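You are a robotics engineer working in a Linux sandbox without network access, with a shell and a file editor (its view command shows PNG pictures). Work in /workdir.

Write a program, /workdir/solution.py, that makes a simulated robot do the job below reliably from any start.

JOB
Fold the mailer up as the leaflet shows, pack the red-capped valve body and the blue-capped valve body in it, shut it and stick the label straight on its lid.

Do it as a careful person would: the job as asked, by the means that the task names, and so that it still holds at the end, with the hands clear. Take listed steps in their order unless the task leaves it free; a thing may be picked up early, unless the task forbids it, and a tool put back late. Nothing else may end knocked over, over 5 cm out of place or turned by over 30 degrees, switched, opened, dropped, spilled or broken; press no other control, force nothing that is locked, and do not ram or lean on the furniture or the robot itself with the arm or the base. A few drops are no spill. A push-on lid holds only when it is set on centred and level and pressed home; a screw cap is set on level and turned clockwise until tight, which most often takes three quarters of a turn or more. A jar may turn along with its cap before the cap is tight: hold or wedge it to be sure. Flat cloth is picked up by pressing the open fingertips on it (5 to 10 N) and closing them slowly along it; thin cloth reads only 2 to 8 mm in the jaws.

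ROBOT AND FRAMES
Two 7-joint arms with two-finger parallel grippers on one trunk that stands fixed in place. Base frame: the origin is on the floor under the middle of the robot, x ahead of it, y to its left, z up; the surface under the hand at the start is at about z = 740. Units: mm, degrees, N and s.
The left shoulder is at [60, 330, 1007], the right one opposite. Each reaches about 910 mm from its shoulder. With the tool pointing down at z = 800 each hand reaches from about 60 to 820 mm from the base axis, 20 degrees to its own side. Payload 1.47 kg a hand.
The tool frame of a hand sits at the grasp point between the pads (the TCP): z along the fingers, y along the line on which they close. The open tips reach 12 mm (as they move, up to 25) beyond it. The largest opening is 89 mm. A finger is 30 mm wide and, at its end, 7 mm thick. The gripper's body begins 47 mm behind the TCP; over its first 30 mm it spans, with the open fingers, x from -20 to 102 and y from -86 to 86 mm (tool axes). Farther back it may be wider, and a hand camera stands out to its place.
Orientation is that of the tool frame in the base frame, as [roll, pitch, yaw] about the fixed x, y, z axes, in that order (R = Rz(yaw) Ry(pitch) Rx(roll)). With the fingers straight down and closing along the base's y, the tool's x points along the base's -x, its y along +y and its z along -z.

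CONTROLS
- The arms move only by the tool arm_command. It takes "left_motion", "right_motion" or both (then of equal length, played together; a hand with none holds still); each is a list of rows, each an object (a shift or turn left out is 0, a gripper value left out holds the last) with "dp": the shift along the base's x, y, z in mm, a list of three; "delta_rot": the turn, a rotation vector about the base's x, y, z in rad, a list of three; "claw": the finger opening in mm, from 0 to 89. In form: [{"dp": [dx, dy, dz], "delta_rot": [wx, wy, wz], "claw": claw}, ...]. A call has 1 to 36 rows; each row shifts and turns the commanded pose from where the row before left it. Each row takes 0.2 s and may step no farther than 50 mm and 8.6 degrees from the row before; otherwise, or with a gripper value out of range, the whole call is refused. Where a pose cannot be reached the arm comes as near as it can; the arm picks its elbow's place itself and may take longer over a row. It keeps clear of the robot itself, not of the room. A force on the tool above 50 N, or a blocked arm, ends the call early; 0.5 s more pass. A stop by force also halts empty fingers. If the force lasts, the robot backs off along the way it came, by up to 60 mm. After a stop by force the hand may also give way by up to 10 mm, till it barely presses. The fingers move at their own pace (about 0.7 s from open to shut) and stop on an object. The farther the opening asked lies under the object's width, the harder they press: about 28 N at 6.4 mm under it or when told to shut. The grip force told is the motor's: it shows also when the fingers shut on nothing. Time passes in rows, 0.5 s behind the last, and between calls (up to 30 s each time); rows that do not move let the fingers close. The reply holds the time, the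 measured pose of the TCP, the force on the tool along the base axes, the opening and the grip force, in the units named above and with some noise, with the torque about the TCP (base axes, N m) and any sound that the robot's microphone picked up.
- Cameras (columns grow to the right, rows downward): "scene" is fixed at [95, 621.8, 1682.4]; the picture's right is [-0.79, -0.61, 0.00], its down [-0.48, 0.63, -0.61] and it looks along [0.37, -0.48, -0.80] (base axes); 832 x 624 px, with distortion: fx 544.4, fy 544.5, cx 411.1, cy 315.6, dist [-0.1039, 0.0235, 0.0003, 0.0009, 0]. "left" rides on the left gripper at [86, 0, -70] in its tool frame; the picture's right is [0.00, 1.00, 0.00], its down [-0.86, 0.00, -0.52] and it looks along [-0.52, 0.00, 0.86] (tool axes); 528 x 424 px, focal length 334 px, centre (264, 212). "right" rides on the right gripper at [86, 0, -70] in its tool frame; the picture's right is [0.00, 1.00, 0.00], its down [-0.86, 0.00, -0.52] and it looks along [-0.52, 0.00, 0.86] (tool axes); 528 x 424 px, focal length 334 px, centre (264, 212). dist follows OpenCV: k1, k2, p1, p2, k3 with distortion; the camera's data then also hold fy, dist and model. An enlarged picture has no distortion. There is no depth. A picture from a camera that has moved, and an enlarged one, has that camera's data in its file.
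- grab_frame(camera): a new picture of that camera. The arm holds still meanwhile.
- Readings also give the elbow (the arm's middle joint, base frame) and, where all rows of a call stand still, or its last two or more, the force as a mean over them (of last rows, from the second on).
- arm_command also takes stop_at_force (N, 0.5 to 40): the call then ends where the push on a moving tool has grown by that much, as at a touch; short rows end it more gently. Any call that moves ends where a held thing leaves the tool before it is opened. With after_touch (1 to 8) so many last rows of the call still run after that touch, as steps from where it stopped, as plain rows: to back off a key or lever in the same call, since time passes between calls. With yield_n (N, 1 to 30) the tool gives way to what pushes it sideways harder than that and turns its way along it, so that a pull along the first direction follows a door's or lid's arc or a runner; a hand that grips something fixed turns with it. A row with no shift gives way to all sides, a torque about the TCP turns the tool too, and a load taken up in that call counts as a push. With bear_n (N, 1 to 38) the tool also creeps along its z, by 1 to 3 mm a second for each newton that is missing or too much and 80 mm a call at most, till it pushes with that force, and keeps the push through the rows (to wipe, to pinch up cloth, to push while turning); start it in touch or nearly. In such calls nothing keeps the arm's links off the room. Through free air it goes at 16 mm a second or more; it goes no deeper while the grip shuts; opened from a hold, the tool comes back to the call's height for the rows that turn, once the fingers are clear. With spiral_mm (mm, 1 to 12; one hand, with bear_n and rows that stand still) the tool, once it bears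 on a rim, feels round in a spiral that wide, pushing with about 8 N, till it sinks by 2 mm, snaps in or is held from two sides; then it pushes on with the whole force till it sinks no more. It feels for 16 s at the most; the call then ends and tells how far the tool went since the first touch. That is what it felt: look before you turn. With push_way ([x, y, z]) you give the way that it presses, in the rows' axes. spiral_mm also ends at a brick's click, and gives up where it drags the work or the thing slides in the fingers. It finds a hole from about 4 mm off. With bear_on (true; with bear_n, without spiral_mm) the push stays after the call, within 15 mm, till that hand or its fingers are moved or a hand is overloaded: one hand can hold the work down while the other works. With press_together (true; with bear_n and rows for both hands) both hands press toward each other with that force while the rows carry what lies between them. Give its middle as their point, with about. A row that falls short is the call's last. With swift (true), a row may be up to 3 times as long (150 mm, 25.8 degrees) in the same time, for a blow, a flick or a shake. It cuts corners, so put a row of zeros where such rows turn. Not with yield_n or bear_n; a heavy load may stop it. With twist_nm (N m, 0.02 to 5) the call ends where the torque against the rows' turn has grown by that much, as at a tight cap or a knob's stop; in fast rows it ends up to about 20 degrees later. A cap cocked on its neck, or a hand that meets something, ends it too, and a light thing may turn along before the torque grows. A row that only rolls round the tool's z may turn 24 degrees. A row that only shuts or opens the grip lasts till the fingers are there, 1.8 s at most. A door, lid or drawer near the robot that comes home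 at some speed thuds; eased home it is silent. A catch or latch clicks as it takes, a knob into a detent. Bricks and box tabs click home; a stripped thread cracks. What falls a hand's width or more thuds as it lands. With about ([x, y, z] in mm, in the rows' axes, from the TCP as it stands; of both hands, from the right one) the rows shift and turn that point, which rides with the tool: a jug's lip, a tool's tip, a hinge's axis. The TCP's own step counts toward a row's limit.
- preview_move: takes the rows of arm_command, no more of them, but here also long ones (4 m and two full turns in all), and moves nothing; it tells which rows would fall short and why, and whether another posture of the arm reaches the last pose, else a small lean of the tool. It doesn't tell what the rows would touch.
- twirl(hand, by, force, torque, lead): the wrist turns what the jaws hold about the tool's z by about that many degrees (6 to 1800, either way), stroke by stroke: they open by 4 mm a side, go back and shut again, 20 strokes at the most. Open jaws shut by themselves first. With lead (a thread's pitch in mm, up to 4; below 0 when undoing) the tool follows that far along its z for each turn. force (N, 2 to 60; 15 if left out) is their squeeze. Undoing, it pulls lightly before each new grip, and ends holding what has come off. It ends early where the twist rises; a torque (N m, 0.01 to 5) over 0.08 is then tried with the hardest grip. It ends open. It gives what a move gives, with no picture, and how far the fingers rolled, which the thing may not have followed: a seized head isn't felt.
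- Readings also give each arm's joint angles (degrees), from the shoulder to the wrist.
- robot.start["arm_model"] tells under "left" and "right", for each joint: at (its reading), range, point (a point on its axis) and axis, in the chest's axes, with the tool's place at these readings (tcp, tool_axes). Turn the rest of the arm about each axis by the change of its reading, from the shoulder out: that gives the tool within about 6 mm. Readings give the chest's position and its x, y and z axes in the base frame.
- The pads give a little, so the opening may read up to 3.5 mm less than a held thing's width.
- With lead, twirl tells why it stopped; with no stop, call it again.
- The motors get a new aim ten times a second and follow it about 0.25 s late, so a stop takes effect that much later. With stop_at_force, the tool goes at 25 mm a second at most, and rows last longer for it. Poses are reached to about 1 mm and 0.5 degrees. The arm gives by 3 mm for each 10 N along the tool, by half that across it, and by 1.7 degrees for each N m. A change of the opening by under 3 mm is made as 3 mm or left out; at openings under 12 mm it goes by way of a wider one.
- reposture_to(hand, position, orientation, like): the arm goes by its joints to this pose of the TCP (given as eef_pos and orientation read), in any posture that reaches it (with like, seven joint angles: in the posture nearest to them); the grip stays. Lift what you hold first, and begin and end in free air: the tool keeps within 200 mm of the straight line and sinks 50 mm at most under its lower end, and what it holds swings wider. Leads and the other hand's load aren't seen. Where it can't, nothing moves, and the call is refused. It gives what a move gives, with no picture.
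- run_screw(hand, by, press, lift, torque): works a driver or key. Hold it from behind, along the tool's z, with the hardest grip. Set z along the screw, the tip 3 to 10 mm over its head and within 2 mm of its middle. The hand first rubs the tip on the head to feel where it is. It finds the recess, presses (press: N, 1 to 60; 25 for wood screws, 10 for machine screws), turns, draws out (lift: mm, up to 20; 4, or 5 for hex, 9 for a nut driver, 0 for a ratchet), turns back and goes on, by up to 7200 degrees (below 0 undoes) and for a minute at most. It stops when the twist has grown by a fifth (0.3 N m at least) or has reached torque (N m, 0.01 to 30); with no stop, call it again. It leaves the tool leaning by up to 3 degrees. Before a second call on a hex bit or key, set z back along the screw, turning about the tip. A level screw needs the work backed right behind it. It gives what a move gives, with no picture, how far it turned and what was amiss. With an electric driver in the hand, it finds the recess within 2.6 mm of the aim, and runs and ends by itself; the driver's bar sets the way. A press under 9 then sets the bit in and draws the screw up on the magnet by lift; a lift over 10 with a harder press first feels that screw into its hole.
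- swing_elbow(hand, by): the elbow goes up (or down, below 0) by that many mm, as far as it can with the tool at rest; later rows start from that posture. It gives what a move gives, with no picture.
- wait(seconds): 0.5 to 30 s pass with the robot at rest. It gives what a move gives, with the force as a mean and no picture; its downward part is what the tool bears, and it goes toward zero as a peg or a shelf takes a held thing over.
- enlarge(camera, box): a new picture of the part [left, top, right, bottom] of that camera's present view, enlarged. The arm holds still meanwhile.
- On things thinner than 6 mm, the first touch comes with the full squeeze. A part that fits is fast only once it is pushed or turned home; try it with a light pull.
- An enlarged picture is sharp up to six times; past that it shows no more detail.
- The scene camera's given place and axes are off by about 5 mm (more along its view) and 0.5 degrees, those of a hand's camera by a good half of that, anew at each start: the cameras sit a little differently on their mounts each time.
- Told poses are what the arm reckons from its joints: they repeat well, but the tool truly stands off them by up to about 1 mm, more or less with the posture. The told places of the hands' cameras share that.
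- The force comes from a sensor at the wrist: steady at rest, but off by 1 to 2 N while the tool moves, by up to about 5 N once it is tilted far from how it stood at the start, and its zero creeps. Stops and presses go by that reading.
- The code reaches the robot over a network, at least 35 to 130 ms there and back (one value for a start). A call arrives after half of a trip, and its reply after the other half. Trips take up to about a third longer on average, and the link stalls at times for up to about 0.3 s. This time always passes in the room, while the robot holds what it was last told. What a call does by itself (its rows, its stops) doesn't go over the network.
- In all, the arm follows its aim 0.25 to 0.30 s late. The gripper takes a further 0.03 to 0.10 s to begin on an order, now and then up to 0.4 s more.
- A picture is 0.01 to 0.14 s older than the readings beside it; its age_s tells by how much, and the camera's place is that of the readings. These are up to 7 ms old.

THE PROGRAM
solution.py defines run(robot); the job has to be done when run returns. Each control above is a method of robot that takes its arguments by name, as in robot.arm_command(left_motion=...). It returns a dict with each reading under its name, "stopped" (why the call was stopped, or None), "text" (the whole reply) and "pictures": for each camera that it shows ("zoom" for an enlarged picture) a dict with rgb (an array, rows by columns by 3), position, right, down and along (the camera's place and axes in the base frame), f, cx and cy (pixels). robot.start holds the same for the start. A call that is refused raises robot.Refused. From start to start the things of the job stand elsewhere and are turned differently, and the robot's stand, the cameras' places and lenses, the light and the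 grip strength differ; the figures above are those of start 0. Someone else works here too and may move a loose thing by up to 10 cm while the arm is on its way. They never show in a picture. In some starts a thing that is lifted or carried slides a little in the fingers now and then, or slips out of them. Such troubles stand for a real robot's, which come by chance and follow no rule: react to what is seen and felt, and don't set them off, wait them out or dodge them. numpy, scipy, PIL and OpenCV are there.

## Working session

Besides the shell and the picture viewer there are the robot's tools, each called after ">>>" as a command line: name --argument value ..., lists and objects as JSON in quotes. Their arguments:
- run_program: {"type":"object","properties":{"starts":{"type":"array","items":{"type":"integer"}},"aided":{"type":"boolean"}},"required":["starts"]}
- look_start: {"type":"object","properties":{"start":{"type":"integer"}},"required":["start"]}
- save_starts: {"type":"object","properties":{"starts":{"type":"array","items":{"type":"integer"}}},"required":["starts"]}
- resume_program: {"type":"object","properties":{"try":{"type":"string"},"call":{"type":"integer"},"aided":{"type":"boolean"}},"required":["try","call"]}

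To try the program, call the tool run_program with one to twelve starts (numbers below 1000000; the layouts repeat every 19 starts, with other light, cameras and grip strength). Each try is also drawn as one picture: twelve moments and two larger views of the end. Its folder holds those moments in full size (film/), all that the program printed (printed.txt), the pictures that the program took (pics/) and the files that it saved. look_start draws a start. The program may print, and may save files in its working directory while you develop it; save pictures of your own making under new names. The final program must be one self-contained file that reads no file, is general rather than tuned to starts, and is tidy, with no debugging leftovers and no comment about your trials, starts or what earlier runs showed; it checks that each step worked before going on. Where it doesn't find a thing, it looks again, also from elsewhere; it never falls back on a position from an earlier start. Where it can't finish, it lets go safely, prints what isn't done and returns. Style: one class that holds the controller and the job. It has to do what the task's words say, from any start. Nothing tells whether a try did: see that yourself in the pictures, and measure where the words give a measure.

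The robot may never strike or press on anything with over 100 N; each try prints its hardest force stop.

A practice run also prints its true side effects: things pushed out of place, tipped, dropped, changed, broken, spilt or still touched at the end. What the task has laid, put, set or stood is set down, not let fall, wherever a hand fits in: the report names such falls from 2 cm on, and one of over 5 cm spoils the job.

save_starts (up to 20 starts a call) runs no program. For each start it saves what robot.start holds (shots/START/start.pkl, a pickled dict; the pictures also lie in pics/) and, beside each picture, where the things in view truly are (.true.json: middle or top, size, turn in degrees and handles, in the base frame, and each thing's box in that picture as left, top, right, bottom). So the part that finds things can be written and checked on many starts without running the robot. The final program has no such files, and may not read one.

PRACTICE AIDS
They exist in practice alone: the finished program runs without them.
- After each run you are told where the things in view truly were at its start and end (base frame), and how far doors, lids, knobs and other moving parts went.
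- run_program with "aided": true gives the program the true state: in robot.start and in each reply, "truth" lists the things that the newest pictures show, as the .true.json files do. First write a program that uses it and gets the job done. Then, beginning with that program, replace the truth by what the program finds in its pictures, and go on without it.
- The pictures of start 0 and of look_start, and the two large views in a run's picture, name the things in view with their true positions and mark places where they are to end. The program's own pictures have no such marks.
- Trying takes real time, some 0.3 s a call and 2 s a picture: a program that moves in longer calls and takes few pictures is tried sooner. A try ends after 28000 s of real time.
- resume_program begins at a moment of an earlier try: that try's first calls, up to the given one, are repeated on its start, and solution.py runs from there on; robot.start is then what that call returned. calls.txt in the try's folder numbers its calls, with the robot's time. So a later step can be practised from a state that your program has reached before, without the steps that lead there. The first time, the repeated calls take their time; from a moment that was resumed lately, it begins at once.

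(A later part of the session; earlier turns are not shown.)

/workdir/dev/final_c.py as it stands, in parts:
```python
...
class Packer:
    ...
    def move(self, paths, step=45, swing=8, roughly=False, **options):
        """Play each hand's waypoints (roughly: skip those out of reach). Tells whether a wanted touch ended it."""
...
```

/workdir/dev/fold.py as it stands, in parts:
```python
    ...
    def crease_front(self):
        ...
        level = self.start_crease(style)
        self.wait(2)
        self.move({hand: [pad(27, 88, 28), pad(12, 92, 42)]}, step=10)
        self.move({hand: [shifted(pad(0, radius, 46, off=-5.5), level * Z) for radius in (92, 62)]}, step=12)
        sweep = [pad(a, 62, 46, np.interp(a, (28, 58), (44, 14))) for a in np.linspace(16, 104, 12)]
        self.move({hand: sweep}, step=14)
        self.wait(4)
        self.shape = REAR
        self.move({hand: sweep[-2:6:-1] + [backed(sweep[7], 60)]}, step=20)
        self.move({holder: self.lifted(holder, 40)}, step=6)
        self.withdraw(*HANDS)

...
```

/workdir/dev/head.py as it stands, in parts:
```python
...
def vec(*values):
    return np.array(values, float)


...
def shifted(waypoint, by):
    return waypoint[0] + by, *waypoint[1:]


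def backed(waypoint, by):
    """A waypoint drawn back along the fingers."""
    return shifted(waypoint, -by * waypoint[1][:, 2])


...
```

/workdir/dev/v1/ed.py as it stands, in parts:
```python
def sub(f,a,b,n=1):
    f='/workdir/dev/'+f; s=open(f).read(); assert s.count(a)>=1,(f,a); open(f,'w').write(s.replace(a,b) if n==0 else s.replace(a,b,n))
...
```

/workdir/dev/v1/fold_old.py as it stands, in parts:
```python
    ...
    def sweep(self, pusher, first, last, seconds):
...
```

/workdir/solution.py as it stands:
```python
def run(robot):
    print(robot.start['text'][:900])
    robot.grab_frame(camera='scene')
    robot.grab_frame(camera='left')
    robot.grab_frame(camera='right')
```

```bash
cd /workdir && cp dev/final_c.py solution.py && for s in 1012 1015 1020 1021 41; do echo == $s; W=170 N=200 dev/ps $s 1 1 095 | grep -n -A4 -B1 "crease_front" | grep -i -E "crease_front|wait" | tail -5; done
```

```text
== 1012
38:119 . crease_front l [-31.2 -116.5 36.5] F [0 0 0] w 44.0 g 0 r [-29.7 -3.6 6.5] F [4 6 31] w 89.2 g 1
39:121 . crease_front l [-32. -92.8 21.1] F [0 -2 -1] w 44.4 g 2 r [-29.7 -3.6 6.5] F [3 6 31] w 89.2 g 0
40:124 . crease_front l [-32.5 -27.4 66. ] F [-1 -3 0] w 14.0 g 1 r [-29.7 -3.5 6.6] F [3 6 31] w 89.6 g 1
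41:130 . crease_front l [-32. -104.2 105.3] F [0 0 -1] w 13.6 g 0 r [-29.7 -3.6 6.5] F [3 6 31] w 89.6 g 1
42:132 . crease_front r [-25.1 -15.9 17.5] F [0 0 -1] w 88.8 g 0
== 1015
17:87 . crease_front l [-32.1 -113.1 38.6] F [0 -1 1] w 43.5 g 0 r [-29.3 -4.5 8.2] F [2 5 31] w 89.6 g 1
18:88 . crease_front l [-32.3 -93.2 21.9] F [0 -3 0] w 44.0 g 1 r [-29.3 -4.6 8.1] F [3 4 31] w 89.6 g 1
19:91 . crease_front l [-32.3 -27.9 66.6] F [0 -5 2] w 13.9 g 1 r [-29.3 -4.6 8.1] F [2 4 31] w 89.6 g 1
20:98 . crease_front l [-32.3 -105.1 104.7] F [0 -2 0] w 13.6 g 0 r [-29.3 -4.6 8.1] F [2 6 29] w 89.6 g 2
21:100 . crease_front r [-25.3 -16.8 14.8] F [0 0 -1] w 88.7 g 0
== 1020
27:96 . crease_front l [-31.7 -113.7 40.7] F [0 -1 2] w 43.6 g 0 r [-29.9 -3.5 6.1] F [5 7 30] w 89.2 g 0
28:98 . crease_front l [-32.3 -93. 23. ] F [0 -3 3] w 44.0 g 1 r [-29.9 -3.5 6.1] F [4 7 30] w 89.2 g 1
29:101 . crease_front l [-31.5 -28.1 67.1] F [2 -4 3] w 14.8 g 1 r [-30. -3.6 6.1] F [4 6 30] w 89.2 g 2
30:108 . crease_front l [-32. -103.4 105.9] F [0 -1 3] w 14.4 g 0 r [-29.9 -3.8 6.2] F [5 6 30] w 89.6 g 1
31:110 . crease_front r [-24.4 -14.1 20.7] F [0 0 0] w 88.8 g 0
== 1021
28:100 . crease_front l [-31.8 -114.4 38.3] F [0 0 -2] w 43.7 g 0 r [-30.6 -4.5 6. ] F [2 7 30] w 89.3 g 1
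29:102 . crease_front l [-32.5 -93.1 21.3] F [0 -1 -2] w 43.9 g 1 r [-30.5 -4.6 6. ] F [2 7 29] w 89.3 g 1
30:105 . crease_front l [-31.6 -28.6 67.1] F [0 -3 0] w 14.4 g 1 r [-30.5 -4.7 6. ] F [3 7 30] w 89.3 g 1
31:112 . crease_front l [-32.8 -105.2 105.4] F [-1 0 -1] w 14.4 g 0 r [-30.6 -4.9 6. ] F [4 5 30] w 89.5 g 1
32:113 . crease_front r [-25.8 -16.4 20.9] F [0 0 0] w 88.8 g 0
== 41
27:96 . crease_front l [34.1 -113.7 40.3] F [-1 2 -1] w 43.7 g 0 r [33.6 -3.5 6.3] F [3 7 30] w 89.2 g 1
28:97 . crease_front l [31.6 -92.3 21.3] F [-2 0 -2] w 43.9 g 1 r [33.7 -3.5 6.3] F [3 6 30] w 89.2 g 1
29:100 . crease_front l [31.8 -27.5 65.9] F [-1 -2 0] w 13.6 g 0 r [33.7 -3.5 6.5] F [3 6 30] w 89.7 g 1
30:107 . crease_front l [31.6 -104.4 104.9] F [-1 2 -2] w 13.6 g 0 r [33.8 -3.7 6.4] F [4 6 31] w 89.7 g 1
31:108 . crease_front r [39.2 -13.7 19.7] F [0 0 0] w 88.8 g 0
```

```bash
cd /workdir && cat dev/devtail.py | head -90
```

```text
import sys, pickle, traceback
np.set_printoptions(precision=1, suppress=True, linewidth=170)
_fit = fit
DEV = []


def fit(views, tint, shape, pose, calibrate=False):
    r = _fit(views, tint, shape, pose, calibrate)
    if DEV:
        b = DEV[0]; name = {'card': 'mailer', 'red': 'red valve', 'blue': 'blue valve', 'paper': 'label'}[tint]
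        b.log('fit', tint, r[0], round(r[1], 2), r[2] if calibrate else '', b.true(name))
    return r


class Dev(Packer):
    T = {}
    verbose = False
    views = []
    focus = (-80, 0, 60)

    def __init__(self, robot):
        self.T = {t['name']: t for t in robot.start.get('truth') or []}
        dev = self
        class Proxy:
            start = dict(robot.start, arm_model=robot.start.get('arm_model') or ARM)
            def __getattr__(_, k):
                f = getattr(robot, k)
                if k == 'Refused': return f
                def call(**kw):
                    try: r = f(**kw)
                    except robot.Refused as e:
                        dev.log('REFUSED', k, str(e)[:140]); raise
                    if k == 'grab_frame': dev.T.update({t['name']: t for t in r.get('truth') or []})
                    if k == 'preview_move': dev.log('preview', r['text'].split('\n')[0][:150])
                    if k in ('arm_command', 'reposture_to'): dev.note(r)
                    return r
                return call
        super().__init__(Proxy())
        DEV.append(self)

    def log(self, *a):
        print(' '.join(' '.join(map(str, ('%.0f' % self.now['t'], *a))).split()).replace('[ ', '['), file=open('log.txt', 'a'))

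    def note(self, r):
        t = [l for l in r['text'].split('\n') if l and not l.startswith(('left_', 'right_', 'chest', 't:', 'left joints', 'right joints'))]
        t = [l[:200] for l in t if 'as was asked' not in l and not l.startswith(('Done', 'Motion done', 'stops so far'))]
        if t: self.log('!', '|'.join(t))

    def move(self, paths, *a, **k):
        who = sys._getframe(1).f_code.co_name
        try:
            return super().move(paths, *a, **k)
        finally:
            if who not in ('travel', 'withdraw', 'move', 'let_go') and self.axes is not None:
                self.log('.', who, *[self.feel(h) for h in HANDS if h in paths or np.linalg.norm(self.force(h)) > 6])
                if self.verbose and who in self.verbose: self.truth('   ', force=True)
                if self.verbose and who + '+' in self.verbose: self.shot('   ', 130, self.focus)

    def feel(self, hand):
        p, r = self.pose(hand)
        return '%s %s F %s w %s g %.0f' % (hand[0], self.local(p + r[:, 2] * reach(self.now[hand + '_width'])), (self.axes.T @ self.force(hand)).round().astype(int), self.now[hand + '_width'], self.now[hand + '_gripper_force'])

    def truth(self, tag='', box=None, force=False):
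        if not self.T and not box: return
        r = self.robot.enlarge(camera='scene', box=box) if box else self.robot.grab_frame(camera='scene')
        seen = {t['name']: t for t in r.get('truth') or []}
        self.T.update(seen)
        m, l = seen.get('mailer'), seen.get('label')
        self.log(tag, m and '%d,%d,%d/%d/%d' % (*m['centre'], m['yaw'], m['tilt']), ' '.join('%s=%.0f' % (''.join(w[0] for w in n.split()[1:]), t['now']) for n, t in sorted(seen.items()) if 'now' in t and abs(t['now']) > .6 and not (abs(t['now'] - 89.5) < 1 and ('ear' in n or 'outer' in n))),
                 'label %d,%d,%d/%d/%d' % (*l['centre'], l['yaw'], l['tilt']) if l and self.shape is BOX else '')

    def shot(self, tag='', size=170, at=(0, 0, 60)):
        if self.axes is None: return
        c = self.robot.start['pictures'].get('scene') or SCENE
        d = self.place(*at) - np.array(c['position']); z = d @ c['along']
        x, y = c['cx'] + c['f'] * (d @ c['right']) / z, c['cy'] + c['f'] * (d @ c['down']) / z
        self.truth(tag, box=[int(x - size * .67), int(y - size * .5), int(x + size * .67), int(y + size * .5)])

    def view(self, hand):
        view = super().view(hand)
        self.views.append({'shape': self.shape} | {k: np.copy(view[k]) for k in ('rgb', 'error', 'position', 'f', 'centre', 'axes')} | {'hand': hand, 'bench': self.bench[hand], 'at': dict(self.at), 'T': dict(self.T), 't': self.now['t']})
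        return view

    def true(self, name):
        t = self.T.get(name.replace(' valve', '-capped valve body'))
        if not t: return ''
        p = vec(*t['centre'][:2], t['yaw'])
        if 'valve' in name: p[:2] += 11.5 * turn(Z, p[2])[:2, 1]
```

```bash
cd /workdir/dev && PYTHONPATH=. python3 - <<'E'
from ed import *
sub('fold.py', """        self.move({hand: sweep[-2:6:-1] + [backed(sweep[7], 60)]}, step=20)
""", """        eased = shifted((*self.aim[holder], None), self.axes @ vec(0, brace, 4))
        self.move({hand: sweep[-2:6:-1] + [backed(sweep[7], 60)], holder: eased}, step=20)
""")
E
cd .. && dev/fin && cat dev/head.py | sed -n 1,215p
```

```text
attrs set()
1337 solution.py
"""Fold the mailer, pack the two valve bodies in it, shut it and label it.

Things are found by fitting their outlines to the hand cameras' pictures. The work is laid out in the mailer's own
frame: u to its right, v toward its lid and z up from the bench, in mm. A pose on the bench is (x, y, yaw), and a
waypoint of a hand is (position, axes, opening), where None keeps a value as it is.
"""
import math
import re

import cv2
import numpy as np
from scipy.ndimage import map_coordinates
from scipy.spatial.transform import Rotation

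HANDS = ('left', 'right')
SIDE = {'left': -1, 'right': 1}
OTHER = {'left': 'right', 'right': 'left'}
OPEN = 89.0
TABLE = 740.0
STILL = (None, None, None)
X, Y, Z = np.eye(3)
Trouble = RuntimeError


# -------------------------------------------------------------------- geometry

def vec(*values):
    return np.array(values, float)


def unit(v):
    return np.asarray(v, float) / np.linalg.norm(v)


def sin(deg):
    return math.sin(math.radians(deg))


def cos(deg):
    return math.cos(math.radians(deg))


def wrap(angle, middle=0, period=360):
    return (angle - middle + period / 2) % period - period / 2 + middle


def turn(axis, deg):
    return Rotation.from_rotvec(unit(axis) * math.radians(deg)).as_matrix()


def rotation(start, end):
    """The rotation vector that takes one set of axes to another."""
    return Rotation.from_matrix(end @ start.T).as_rotvec()


def frame(z, x):
    """Tool axes with the fingers along z and the camera on the side of x."""
    z = unit(z)
    x = unit(np.asarray(x, float) - z * np.dot(z, x))
    return np.column_stack([x, np.cross(z, x), z])


def reach(width):
    """How far the fingertips stand beyond the TCP at this opening."""
    return math.sqrt(55 ** 2 - (width / 2 - 9) ** 2) - 29.9


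def shifted(waypoint, by):
    return waypoint[0] + by, *waypoint[1:]


def backed(waypoint, by):
    """A waypoint drawn back along the fingers."""
    return shifted(waypoint, -by * waypoint[1][:, 2])


def lattice(ranges, steps):
    """Evenly spaced poses or places within the ranges."""
    lines = [np.linspace(a, b, math.ceil((b - a) / step) + 1) for (a, b), step in zip(ranges, steps)]
    return np.stack(np.meshgrid(*lines), -1).reshape(-1, len(lines))


def posed(points, poses):
    """Points of a shape in the base frame, for one pose or an array of them."""
    x, y, yaw = np.moveaxis(np.asarray(poses, float)[..., None], -2, 0)
    c, s = np.cos(np.radians(yaw)), np.sin(np.radians(yaw))
    u, v, z = points.T
    return np.stack([x + c * u - s * v, y + s * u + c * v, TABLE + z + 0 * x], -1)


def outline(shape, spacing):
    """Points along the faces' edges, with the way along each edge and the way out of its face."""
    points, along, out = [], [], []
    for face in shape:
        ends = np.roll(face, -1, 0)
        normal = unit(np.cross(face, ends).sum(0))
        for a, b in zip(face, ends):
            n = max(1, round(np.linalg.norm(b - a) / spacing))
            points += [a + (b - a) * (k + .5) / n for k in range(n)]
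            along += [unit(b - a)] * n
            out += [np.cross(unit(b - a), normal)] * n
    return np.array(points), np.array(along), np.array(out)


def clearance(shape, poses, points):
    """How far each base-frame point lies outside the shape's plan, for each of its poses."""
    plan = np.zeros((300, 300), 'u1')
    for face in shape:
        cv2.fillPoly(plan, [np.rint(face[:, :2] / 5 + 150).astype('i4')], 1)
    room = 5 * (cv2.distanceTransform(1 - plan, cv2.DIST_L2, 5) - cv2.distanceTransform(plan, cv2.DIST_L2, 5))
    poses = np.reshape(poses, (-1, 1, 3))
    local = ((points[:, :2] - poses[..., :2]) @ (1, 1j)) * np.exp(-1j * np.radians(poses[..., 2]))
    return np.nan_to_num(sample(room, np.stack([local.real, local.imag], -1) / 5 + 150), nan=300)
```

```bash
cd /workdir && cat dev/tail.py; sed -n 175,400p dev/fold.py
```

```text
def run(robot):
    Packer(robot).run()
        def pitched(pitch):
            return self.wall_grip('left', np.interp(pitch, (0, 20, 90, 130), (88, 78, 25, 0)), 0, pitch)

        if np.linalg.norm(self.stretch('left', *self.wall_grip('left', 80)[:2])) < 235:
            self.steady('left', 'back wall', self.wall_grip)  # Too close for the left arm: the right one hands it on.
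        self.steady('right', 'back wall', self.wall_grip, lambda: map(pitched, range(0, 131, 26)))
        pin = self.tool((55, 250, 18), (-cos(58) * cos(8), -cos(58) * sin(8), -sin(58)), (-.14, .99, 0))
        arc = [pitched(p) for p in range(0, 131, 10)]
        if not self.reaches('left', arc):
            raise Trouble('the left arm needs another posture')
        self.travel('right', [shifted(pin, 70 * Z), pin])
        self.move({'right': pin})
        self.press('right', 28)
        self.move({'left': arc}, step=16)
        self.wait(4)
        self.move({'left': arc[-2:7:-1]}, step=22)
        self.move({'right': [shifted(pin, self.axes @ by) for by in ((20, 0, 15), (130, 0, 130))]}, 25, roughly=True)
        self.withdraw('right')
        self.move({'left': arc[7::-1] + [self.wall_grip('left')]}, step=22)
        self.shape = STANDING
        if self.lean(self.locate('right')) < 45:
            raise Trouble('the back wall does not stay up')

    # ---------------------------------------------------------------- the ears and the sides

    def hold_tray(self, hand):
        self.steady(hand, 'sides', self.wall_grip, lambda: [self.rolled(self.wall_grip(OTHER[hand]), SIDE[hand], 42)])

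    def rolled(self, waypoint, s, angle):
        """The waypoint carried along when the side s of the tray is raised by an angle."""
        pivot, r = self.place(-109 * s, 0, 0), turn(self.axes[:, 1], -s * angle)
        return pivot + r @ (waypoint[0] - pivot), r @ waypoint[1], waypoint[2]

    def sloped(self, s, u, v, z, width=0):
        """The waypoint of a hand that reaches in from the side s at 45 degrees."""
        return self.tool((u * s, v, z), (-s, 0, -1), Z, width)

    def ears(self, hand):
        """Swing the two ears of one side in, one after the other, and push both home."""
        def at(u, v, width, z=17):
            return self.sloped(SIDE[hand], u, v, z, width)

        def fold(sign, start):
            push = [at(115.3 + 31 * cos(a), sign * (48 - width / 2 - 31 * sin(a)), width)
                    for a, width in ((0, 40), (25, 40), (45, 34), (62, 28), (76, 24))]
            return [at(180, start, 40, 45), at(170, start, 40), at(146, start, 40), *push, at(172, 6 * sign, 24, 22)]

        self.hold_tray(hand)
        front, back = fold(-1, -40), fold(1, 52)
        both = [at(172, 4, OPEN, 22), at(170, 4, OPEN, 22), at(136, 4, OPEN, 19), at(132, 2, 44, 19)]
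        home = [at(105, 1, 42, 20), at(80, 1, 36, 22)]
        out = [upright((120, -48), (146, -48), 74) + 15 * Z, *hinged([EAR + 8 * X], CREASE, 60)]
        for _ in range(3):
            self.travel(hand, [shifted(front[0], 110 * Z), front[2], back[2], home[-1]])
            for stroke in front, back, both, home:
                self.move({hand: stroke}, step=14)
            self.wait(4)
            self.move({hand: [at(84, 1, 20, 22), at(150, 1, 20, 40), at(190, 1, 20, 130)]}, step=25)
            if not self.stands_out(hand, out):
                return
        raise Trouble('an ear still stands out')

    def side(self, hand):
        """Tip the tray so that a finger gets under its side flap, curl the flap up and lock it."""
        def curl(angle, radius, roll=0):
            corner = vec(-109, 0) + 217.2 * vec(cos(roll), sin(roll)) + radius * vec(cos(angle), sin(angle))
            return self.sloped(s, corner[0] + 10.6, -12, corner[1] - 9.2)

        s, holder = SIDE[hand], OTHER[hand]
        self.hold_tray(hand)
        grip, rolls = (*self.aim[holder], None), range(42, -1, -7)
        under = [curl(22, 190, 42), curl(24, 120, 42)]
        over = [curl(*c) for c in zip((65, 80, 95, 106, 114, 122, 130), (114, 113, 113, 114, 110, 99, 87))]
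        self.travel(hand, [shifted(under[0], self.axes @ vec(60 * s, 0, 0)), under[1], over[1], over[-1]])
        self.move({holder: [self.rolled(grip, s, roll) for roll in rolls[-2::-1]]}, step=20, swing=4)
        self.move({hand: under}, step=25)
        self.move({hand: [curl(a, 118, roll) for a, roll in zip((42, 44, 46, 48, 50, 50, 50), rolls)],
                   holder: [self.rolled(grip, s, roll) for roll in rolls]}, step=16, swing=4)
        self.move({hand: over}, step=16)
        load = self.force(hand)
        self.wait(2)
        self.move({hand: over[-2:0:-1] + [self.sloped(s, 190, -12, 130), self.sloped(s, 215, -12, 200)]}, step=25)
        if np.linalg.norm(load - self.force(hand)) < 2:
            raise Trouble('the finger has missed the flap')
        if np.linalg.norm(self.force(holder)) > 15:
            raise Trouble('the mailer has moved in the fingers')
        self.lock_side(hand)
        self.shape = HALF if hand == 'left' else TRAY

    def lock_side(self, hand):
        """Straddle the curled flap, squeeze it round the ears and press on it until its tab clicks home."""
        def straddle(u, z, lean, width):
            along = turn(X, 16) @ vec(-s * sin(lean), 0, -cos(lean))
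            return self.tool((u * s, 4, z), along, turn(X, 16) @ Y, width, s)

        s = SIDE[hand]
        over = [straddle(*p, 80) for p in zip((250, 250, 210, 162, 143), (175, 112, 105, 84, 64), (12, 12, 14, 18, 24))]
        down = [straddle(*p) for p in ((127, 63, 23, 72), (112, 62, 22, 64), (111, 52, 13, 60), (111, 42, 5, 55))]
        shut = [straddle(*p) for p in ((111, 32, 3, 42), (110.5, 30, 2, 28), (110, 31, 0, 16), (109.6, 33, 0, 6))]
        self.travel(hand, [over[0], over[2], over[-1], shut[-1]])
        self.move({hand: over[1:]}, step=12, swing=4)
        self.move({hand: down}, step=12, swing=4)
        self.move({hand: [waypoint for waypoint in shut for _ in range(3)]}, step=8)
        for _ in range(4):
            self.closes(hand, 10.5)
            self.move({hand: [straddle(121, z, 0, 34) for z in (32, 32, 32, 100)]}, step=25)
            if 'click' not in self.heard:
                self.move({hand: [straddle(102, z, 0, 0) for z in (100, 100, 100, 88)]})
                self.move({hand: [STILL] * 8}, bear_n=15, push_way=[0, 0, -1])
            self.move({hand: self.lifted(hand, 130)})
            if 'click' in self.heard:
                self.heard = ''
                return
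            again = [straddle(127, z, 0, 50) for z in (100, 100, 25, 25)] + [straddle(109.6, 25, 0, 8)] * 4
            self.move({hand: again}, step=20)
        raise Trouble('the tab does not go into its slot')
```

```bash
cd /workdir && cat dev/lid.py dev/label.py
```

```text
    # ---------------------------------------------------------------- the lid

    def tuck(self):
        """Crease the tuck flap and push the back wall home with it."""
        def grip(lean, fold, width=0):
            crease = vec(-48, CREASE + 162.9 * cos(lean), 1.4 + 162.9 * sin(lean) + min(fold / 8, 4))
            along = vec(0, cos(lean + fold), sin(lean + fold))
            return self.tool(crease + 23 * along, -along * cos(50) + sin(50) * X, -X, width)

        lean = self.lean(self.steady('left', 'tuck', self.corner_grip))
        over, arc, off = grip(lean, 0, 84), [grip(lean, fold) for fold in range(0, 101, 10)], grip(90, 55, 30)
        self.travel('left', [backed(over, 70), over, *arc[2::2]])
        self.move({'left': [over] * 2 + [grip(lean, 0, 25)] * 3 + [arc[0]] * 3}, step=25)
        if not self.closes('left', 6) or self.width('left') < 1.5:
            raise Trouble('the tuck flap is not in the fingers')
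        self.move({'left': arc[1:]}, step=14, swing=5)
        self.wait(4)
        self.move({'left': [grip(lean, 80), grip(lean + 8, 60), grip(85, 55), grip(97, 52)]}, step=14)
        self.shape = AJAR
        self.move({'left': [grip(90, 55)] + [off] * 3 + [backed(off, 70)]}, step=22)
        self.withdraw('left')
        if self.stands_out('left', hinged([oblong(0, 96, 141, 230)], CREASE, 68)):
            self.shape = TRAY
            raise Trouble('the back wall does not stay upright')

    def wing(self, hand):
        """Sweep a wing of the lid forward with one pad and squeeze it against the lid."""
        def at(u, v, width, yaw, z=121):
            along = vec(-s * cos(yaw) * cos(12), -sin(yaw) * cos(12), -sin(12))
            return self.tool((u * s, v, z), along, Z, width, -s)

        s = SIDE[hand]
        self.steady(hand, hand + ' wing', self.corner_grip)
        behind = [at(215, 155, 60, 25, 130), at(140, 150, 60, 25, 108), at(142, 45, 60, 25)]
        forward = [at(140, 21, 60, 25), at(125, 6, 58, 25)]
        inward = [at(108, -1, 56, 25), at(90, -1, 54, 18), at(56, 2, 50, 0)]
        self.travel(hand, [shifted(behind[0], 60 * Z), behind[1], forward[-1], inward[-1]])
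        for stroke in behind, forward, inward:
            self.move({hand: stroke}, step=14)
        self.move({hand: [at(56, 46.5 - width, width, 0) for width in (40, 32, 26, 26)]})
        self.wait(4)
        away = [at(u, -27, OPEN, 0) for u in (56, 56, 190)]
        self.move({hand: [at(56, -5, 60, 0), *away, at(200, -27, OPEN, 0, 200)]}, step=20)
        self.withdraw(hand)
        if self.stands_out(hand, hinged([WING + 15 * X], CREASE, 90)):
            raise Trouble('the wing still stands out')
        self.slide(OTHER[hand], self.route('tuck' if hand == 'left' else 'label', AJAR, self.at['mailer']))

    def shut(self):
        """Span the lid and its tuck flap with the pads, lead the flap in behind the front wall and press down."""
        def contacts(angle, fold, back, front):
            lid, flap = (vec(0, -sin(a), cos(a)) for a in (angle, angle + fold))
            corner = hinge + 88.1 * lid
            return corner - back * lid - 1.4 * np.cross(X, lid), corner + front * flap - 1.4 * np.cross(X, flap)

        def spanning(*posture):
            a, b = contacts(*posture)
            return self.tool((a + b) / 2, np.cross(X, b - a), -X, np.linalg.norm(b - a))

        def on_lid(angle, back, width, lean=0):
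            return self.tool(contacts(angle, 0, back, 0)[0], (0, sin(lean), -cos(lean)), -X, width, 1)

        def behind_lid(gap, height, width):
            tilt = turn(X, droop)
            return self.tool(hinge + tilt @ vec(0, gap, height), tilt @ -Z, -X, width, 1)

        self.release()
        self.locate('right')
        hinge, droop = vec(0, CREASE, 76.2), 21 if self.shape is DROOPING else 0
        start = behind_lid(15.4, 124, 50)
        self.travel('right', [backed(start, 40), start, spanning(50, 117, 30, 42), on_lid(90, 24, 62)])
        self.move({'right': [start, behind_lid(10.4, 96, 48)]}, step=9)
        self.move({'right': [behind_lid(5.4, 80, 42), spanning(droop + 2, 115, 14, 30)]}, step=9, swing=5)
        for stroke in ([spanning(max(angle, droop + 2), 115, 14, 30) for angle in (8, 14, 20)],
                       [spanning(26, 117, 15, 32), spanning(32, 119, 17, 35), spanning(38, 120, 20, 38)],
                       [spanning(angle, 120, 20, 38) for angle in (42, 46, 50, 53, 56)]):
            self.move({'right': stroke}, step=9, swing=7)
            if np.linalg.norm(self.force('right')) > 14 or self.width('right') > stroke[-1][2] + 7:
                self.shape = DROOPING  # A lid that was half way down springs back only in part.
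                raise Trouble('the lid jams')
        self.move({'right': [spanning(57, 108, 20, 38), on_lid(59, 20, 54, 30), on_lid(64, 22, 62, 15),
                             on_lid(70, 24, 62)]}, step=7, swing=6)
        self.move({'right': [on_lid(angle, 24, 62) for angle in (76, 82, 88)]}, step=7, swing=6)
        self.move({'right': [STILL] * 8}, bear_n=10)
        self.wait(4)
        self.move({'right': self.lifted('right', 150)}, step=10)
        self.shape = BOX
        self.locate('right')
        if self.stands_out('right', [upright((-80, -48), (80, -48), 20) + 90 * Z]):
            self.shape = DROOPING
            raise Trouble('the lid is not down')

    # ---------------------------------------------------------------- the label

    @staticmethod
    def label_grip(pose, z, slew, width=None):
        """The waypoint of the right hand on the corner of a label that lies at a pose and height."""
        along = vec(-sin(slew) * cos(12), cos(slew) * cos(12), -sin(12))
        r = turn(Z, pose[2]) @ frame(along, np.cross(along, Z))
        return backed((posed(vec((*CORNER, z)), pose)[0], r, width), reach(0))

    def label_place(self):
        return vec(*self.place(LABEL_U, 0, 0)[:2], self.at['mailer'][2])

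    def label_seen(self, view, z, droop=np.eye(3)):
        """The pose of the label over the lid, with its corner at a height and the rest turned down about that."""
        shape = [(LABEL[0] - (*CORNER, 75)) @ droop.T + (*CORNER, z)]
        pose = detect([view], 'paper', shape, 6, self.label_place() - 45, self.label_place() + 45, least=.3)
        if pose is None:
            self.slew = None
            raise Trouble('the label is not over the lid')
        return pose

    def laying_plan(self, slew):
        above, down = (self.label_grip(self.label_place(), z, slew) for z in (130, 96))
        return [above, backed(down, 48)]

    def peel(self):
        """Pinch the label's free corner and lift it off the feeder."""
        def plan(slew):
            grip = self.label_grip(self.at['label'], 75, slew, 26)
            return [backed(grip, 50), grip, *self.laying_plan(slew)]

        def freedom(slew):
            score, path = self.posture('right', plan(slew))
            return min(5, score, 168 - path[0][3])  # An elbow bent farther brings the wrist against the shoulder.

        self.find('right', 'label')
        self.locate('left')
        slew = max((54, 48, 60, 44, 41, 66, 72), key=freedom)
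        self.travel('right', plan(slew))
        self.move({'right': [self.label_grip(self.at['label'], 75, slew, w) for w in (26, 26, 0, 0, 0)]}, step=15)
        self.slew = slew
        self.move({'right': self.label_grip(self.at['label'], 90, slew)}, step=4)
        self.move({'right': self.label_grip(self.at['label'], 134, slew)}, step=12)

    def label(self):
        """Line the label up over the lid, lay it on and pin it while the fingers slip out from under it."""
        if self.slew is None:
            self.peel()
        slew, goal, plan = self.slew, self.label_place(), self.laying_plan(self.slew)
        if self.aim['right'][0][2] > TABLE + 250 or not self.reaches('right', plan):
            self.withdraw('left')
            self.travel('right', [shifted(plan[0], 30 * Z), *plan])
            self.locate('left')
        for _ in range(4):
            self.move({'right': self.label_grip(goal, 130, slew)}, step=20)
            view = self.view('left')
            self.matches(view)
            miss = self.label_place() - self.label_seen(view, 130, turn((cos(slew), sin(slew), 0), -22))
            miss[2] *= abs(miss[2]) > 3  # A drooping label's yaw is seen less well than the grip keeps it.
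            if np.abs(miss).max() < 3:
                break
            goal = goal + miss
        self.move({'right': self.label_grip(goal, 112, slew)}, step=6)
        self.move({'right': self.label_grip(goal, 92, slew)}, step=2, stop_at_force=3)
        height = 96 + self.aim['right'][0][2] - self.label_grip(goal, 92, slew)[0][2]
        pin = self.tool((LABEL_U + 76 - height, 6, 98), -Z, -X)
        self.travel('left', [shifted(pin, 80 * Z), pin])
        self.move({'left': pin})
        self.move({'left': [STILL] * 12}, bear_n=8, push_way=[0, 0, -1], bear_on=True)
        self.slew, off = None, self.label_grip(goal, height, slew, 12)
        self.move({'right': [off] * 3 + [backed(off, 48)]}, step=4)
        self.move({'right': self.lifted('right', 200)})
        self.withdraw('right')

    def rub(self):
        """Press the label on along its length and see that it lies straight within the lid."""
        for u in 6, 36, -32:
            top = self.tool((LABEL_U + u, 0, 86), -Z, -X)
            self.move({'left': [self.lifted('left', 125), shifted(top, 15 * Z), top]}, step=20)
            self.move({'left': [STILL] * 7}, bear_n=8)
        pose = self.label_seen(self.locate('left'), 77)
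        self.withdraw('left')
        u, v, _ = self.local(vec(*pose[:2], TABLE))
        askew = pose[2] - self.at['mailer'][2]
        if abs(askew) > 5 or abs(u) > 45 or abs(v - 2) > 9:
            raise Trouble(f'the label lies {askew:.0f} degrees askew and {math.hypot(u - LABEL_U, v):.0f} mm off')

    # ---------------------------------------------------------------- the job

    def clear(self):
        """Take both hands off the work, the one that holds it last. A peeled label stays in the fingers."""
        hands = sorted(HANDS, key=self.held.__contains__)
        self.held.clear()
        if self.shape is STANDING:
            self.shape = SLACK
        for hand in hands:
            try:
                if hand == 'right' and self.slew is not None:
                    self.withdraw(hand)
                else:
                    self.let_go(hand)
            except (Trouble, self.robot.Refused) as trouble:
                print(f'Trouble in clearing the {hand} hand: {trouble}.')

    def attempt(self, what, step, *args):
        """Do a step, starting it afresh after a trouble. Tells whether it got done."""
        for _ in range(3):
            try:
                step(*args)
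                return True
            except (Trouble, self.robot.Refused) as trouble:
                print(f'Trouble in {what}: {trouble}.')
                self.clear()
        return False

    def steps(self):
        return [('finding the things', self.survey),
                ('raising the front wall', self.front_wall),
                ('raising the back wall', self.back_wall),
                *((f'folding the {hand} ears', self.ears, hand) for hand in reversed(HANDS)),
                *((f'rolling the {hand} side over', self.side, hand) for hand in HANDS),
                *((f'packing the {name}', self.pack, name) for name in VALVES),
                ('creasing the tuck flap', self.tuck),
                *((f'folding the {hand} wing', self.wing, hand) for hand in HANDS),
                ('shutting the lid', self.shut),
                ('laying the label on', self.label),
                ('pressing the label on', self.rub)]

    def run(self):
        steps = self.steps()
        for k, step in enumerate(steps):
            if not self.attempt(*step):
                print('Not done:', ', '.join(what for what, *_ in steps[k:]) + '.')
                return
        print('The mailer is folded, packed, shut and labelled.')
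```

```bash
cd /workdir && grep -n "    def " dev/see.py | tr '\n' ' '; awk '/    def pick|    def grasp|    def take_valve|    def valve_grip/{p=1} p' dev/see.py | head -150
```

```text
4:    def view(self, hand): 13:    def look(self, hand, target, distance, azimuth, lean): 20:    def spot(self, name, views, near=None): 30:    def find(self, hand, name, views=()): 41:    def survey(self): 54:    def calibrate(self, hand): 67:    def matches(self, *views): 74:    def locate(self, hand): 87:    def lean(self, view): 91:    def stands_out(self, hand, faces): 100:    def obstacles(self, valves=()): 105:    def route(self, stage, shape, start, valves=()): 124:    def make_room(self): 126:        def room(points): 144:    def take_valve(self, name, azimuth): 146:        def grip(height): 170:    def set_down(self, name, way, put): 182:    def park(self, name, spots, room, other): 194:    def pack(self, name): 196:        def twist(yaw): 199:        def slot(yaw):     def take_valve(self, name, azimuth):
        """Grip a valve by its top cap, with the camera at the azimuth that suits the valve's yaw."""
        def grip(height):
            x, y, yaw = self.at[name]
            return vec(x, y, TABLE + height + reach(30)), frame(-Z, turn(Z, azimuth(yaw)) @ X), 56

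        for _ in range(4):
            self.travel('left', [grip(170), grip(33)])
            for height in 170, 85, 85, 85, 85:
                self.move({'left': grip(height)}, step=30)
                aimed = self.at[name]
                if not self.spot(name, [self.view('left')], aimed):
                    self.find('left', name)
                    break
                if abs(wrap(self.at[name][2] - aimed[2])) > 15:
                    break
                if height < 100 and np.linalg.norm((self.at[name] - aimed)[:2]) < 3:
                    self.move({'left': [grip(33)] * 2}, step=18)
                    self.move({'left': (None, None, 0)})
                    if 22 < self.width('left') < 35:
                        self.held['left'] = 15
                        return
                    self.move({'left': [grip(33)] * 3 + [grip(170)]})
                    break
        raise Trouble(f'the {name} is not to be gripped')

    def set_down(self, name, way, put):
        """Carry the held valve along a way, lower it until it stands and see where it is."""
        try:
            self.move({'left': way + [shifted(put, 9 * Z)]}, step=25)
            self.move({'left': shifted(put, -4 * Z)}, step=2, stop_at_force=2)
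        except Trouble as trouble:
            print(f'Trouble in carrying the {name}: {trouble}.')
        self.held.clear()
        self.at[name] = vec(*self.aim['left'][0][:2], self.at[name][2])
        self.move({'left': [(None, None, 44)] * 2 + [self.lifted('left', 190)]}, step=30)
        self.find('left', name, [self.view('left')])

    def park(self, name, spots, room, other):
        """Set a valve down at the nearest of these spots that has room."""
        start = self.at[name][:2]
        passing = np.linalg.norm(np.linspace(start, spots, 12)[2:] - other[:2], axis=2).min(0)
        apart = np.linalg.norm(spots[:, None] - self.obstacles()[:, :2], axis=2).min(1)
        room = np.min([room - 80, passing - 90, apart - 90], 0)
        spot = spots[np.argmax(np.minimum(room, 0) * 10 - np.linalg.norm(spots - start, axis=1))]
        self.take_valve(name, lambda yaw: -100)
        p, r = self.aim['left']
        put = vec(*spot, p[2]), r, None
        self.set_down(name, [(p + 12 * Z, r, None), shifted(put, 12 * Z)], put)

    def pack(self, name):
        """Stand a valve lengthwise in its half of the tray."""
        def twist(yaw):
            return wrap(self.at['mailer'][2] - yaw, -20, 180)

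        def slot(yaw):
            return (self.place(VALVES[name], 4, 0) + 11.5 * turn(Z, yaw)[:, 1])[:2]

        self.withdraw('right')
        self.release()
        self.locate('left')
        self.take_valve(name, lambda yaw: -105 - (twist(yaw) + 20) * 2 / 9)
        (p, r), yaw = self.aim['left'], self.at[name][2]
        put = vec(*slot(yaw + twist(yaw)), p[2] + 3), turn(Z, twist(yaw)) @ r, None
        way = [(p + 92 * Z, r, None), shifted(put, 89 * Z)]
        u, v, z = self.local(way[0][0])
        if v > 45:  # From behind the tray the way leads round the lid.
            way[1:1] = (self.place(min(u, -290), v, z), r, None), (self.place(-290, -10, z), put[1], None)
        self.set_down(name, way, put)
        yaw = self.at[name][2]
        if np.linalg.norm(self.at[name][:2] - slot(yaw)) > 10 or abs(wrap(twist(yaw), 0, 180)) > 15:
            raise Trouble(f'the {name} is not in its place')
        self.loose.remove(name)
```

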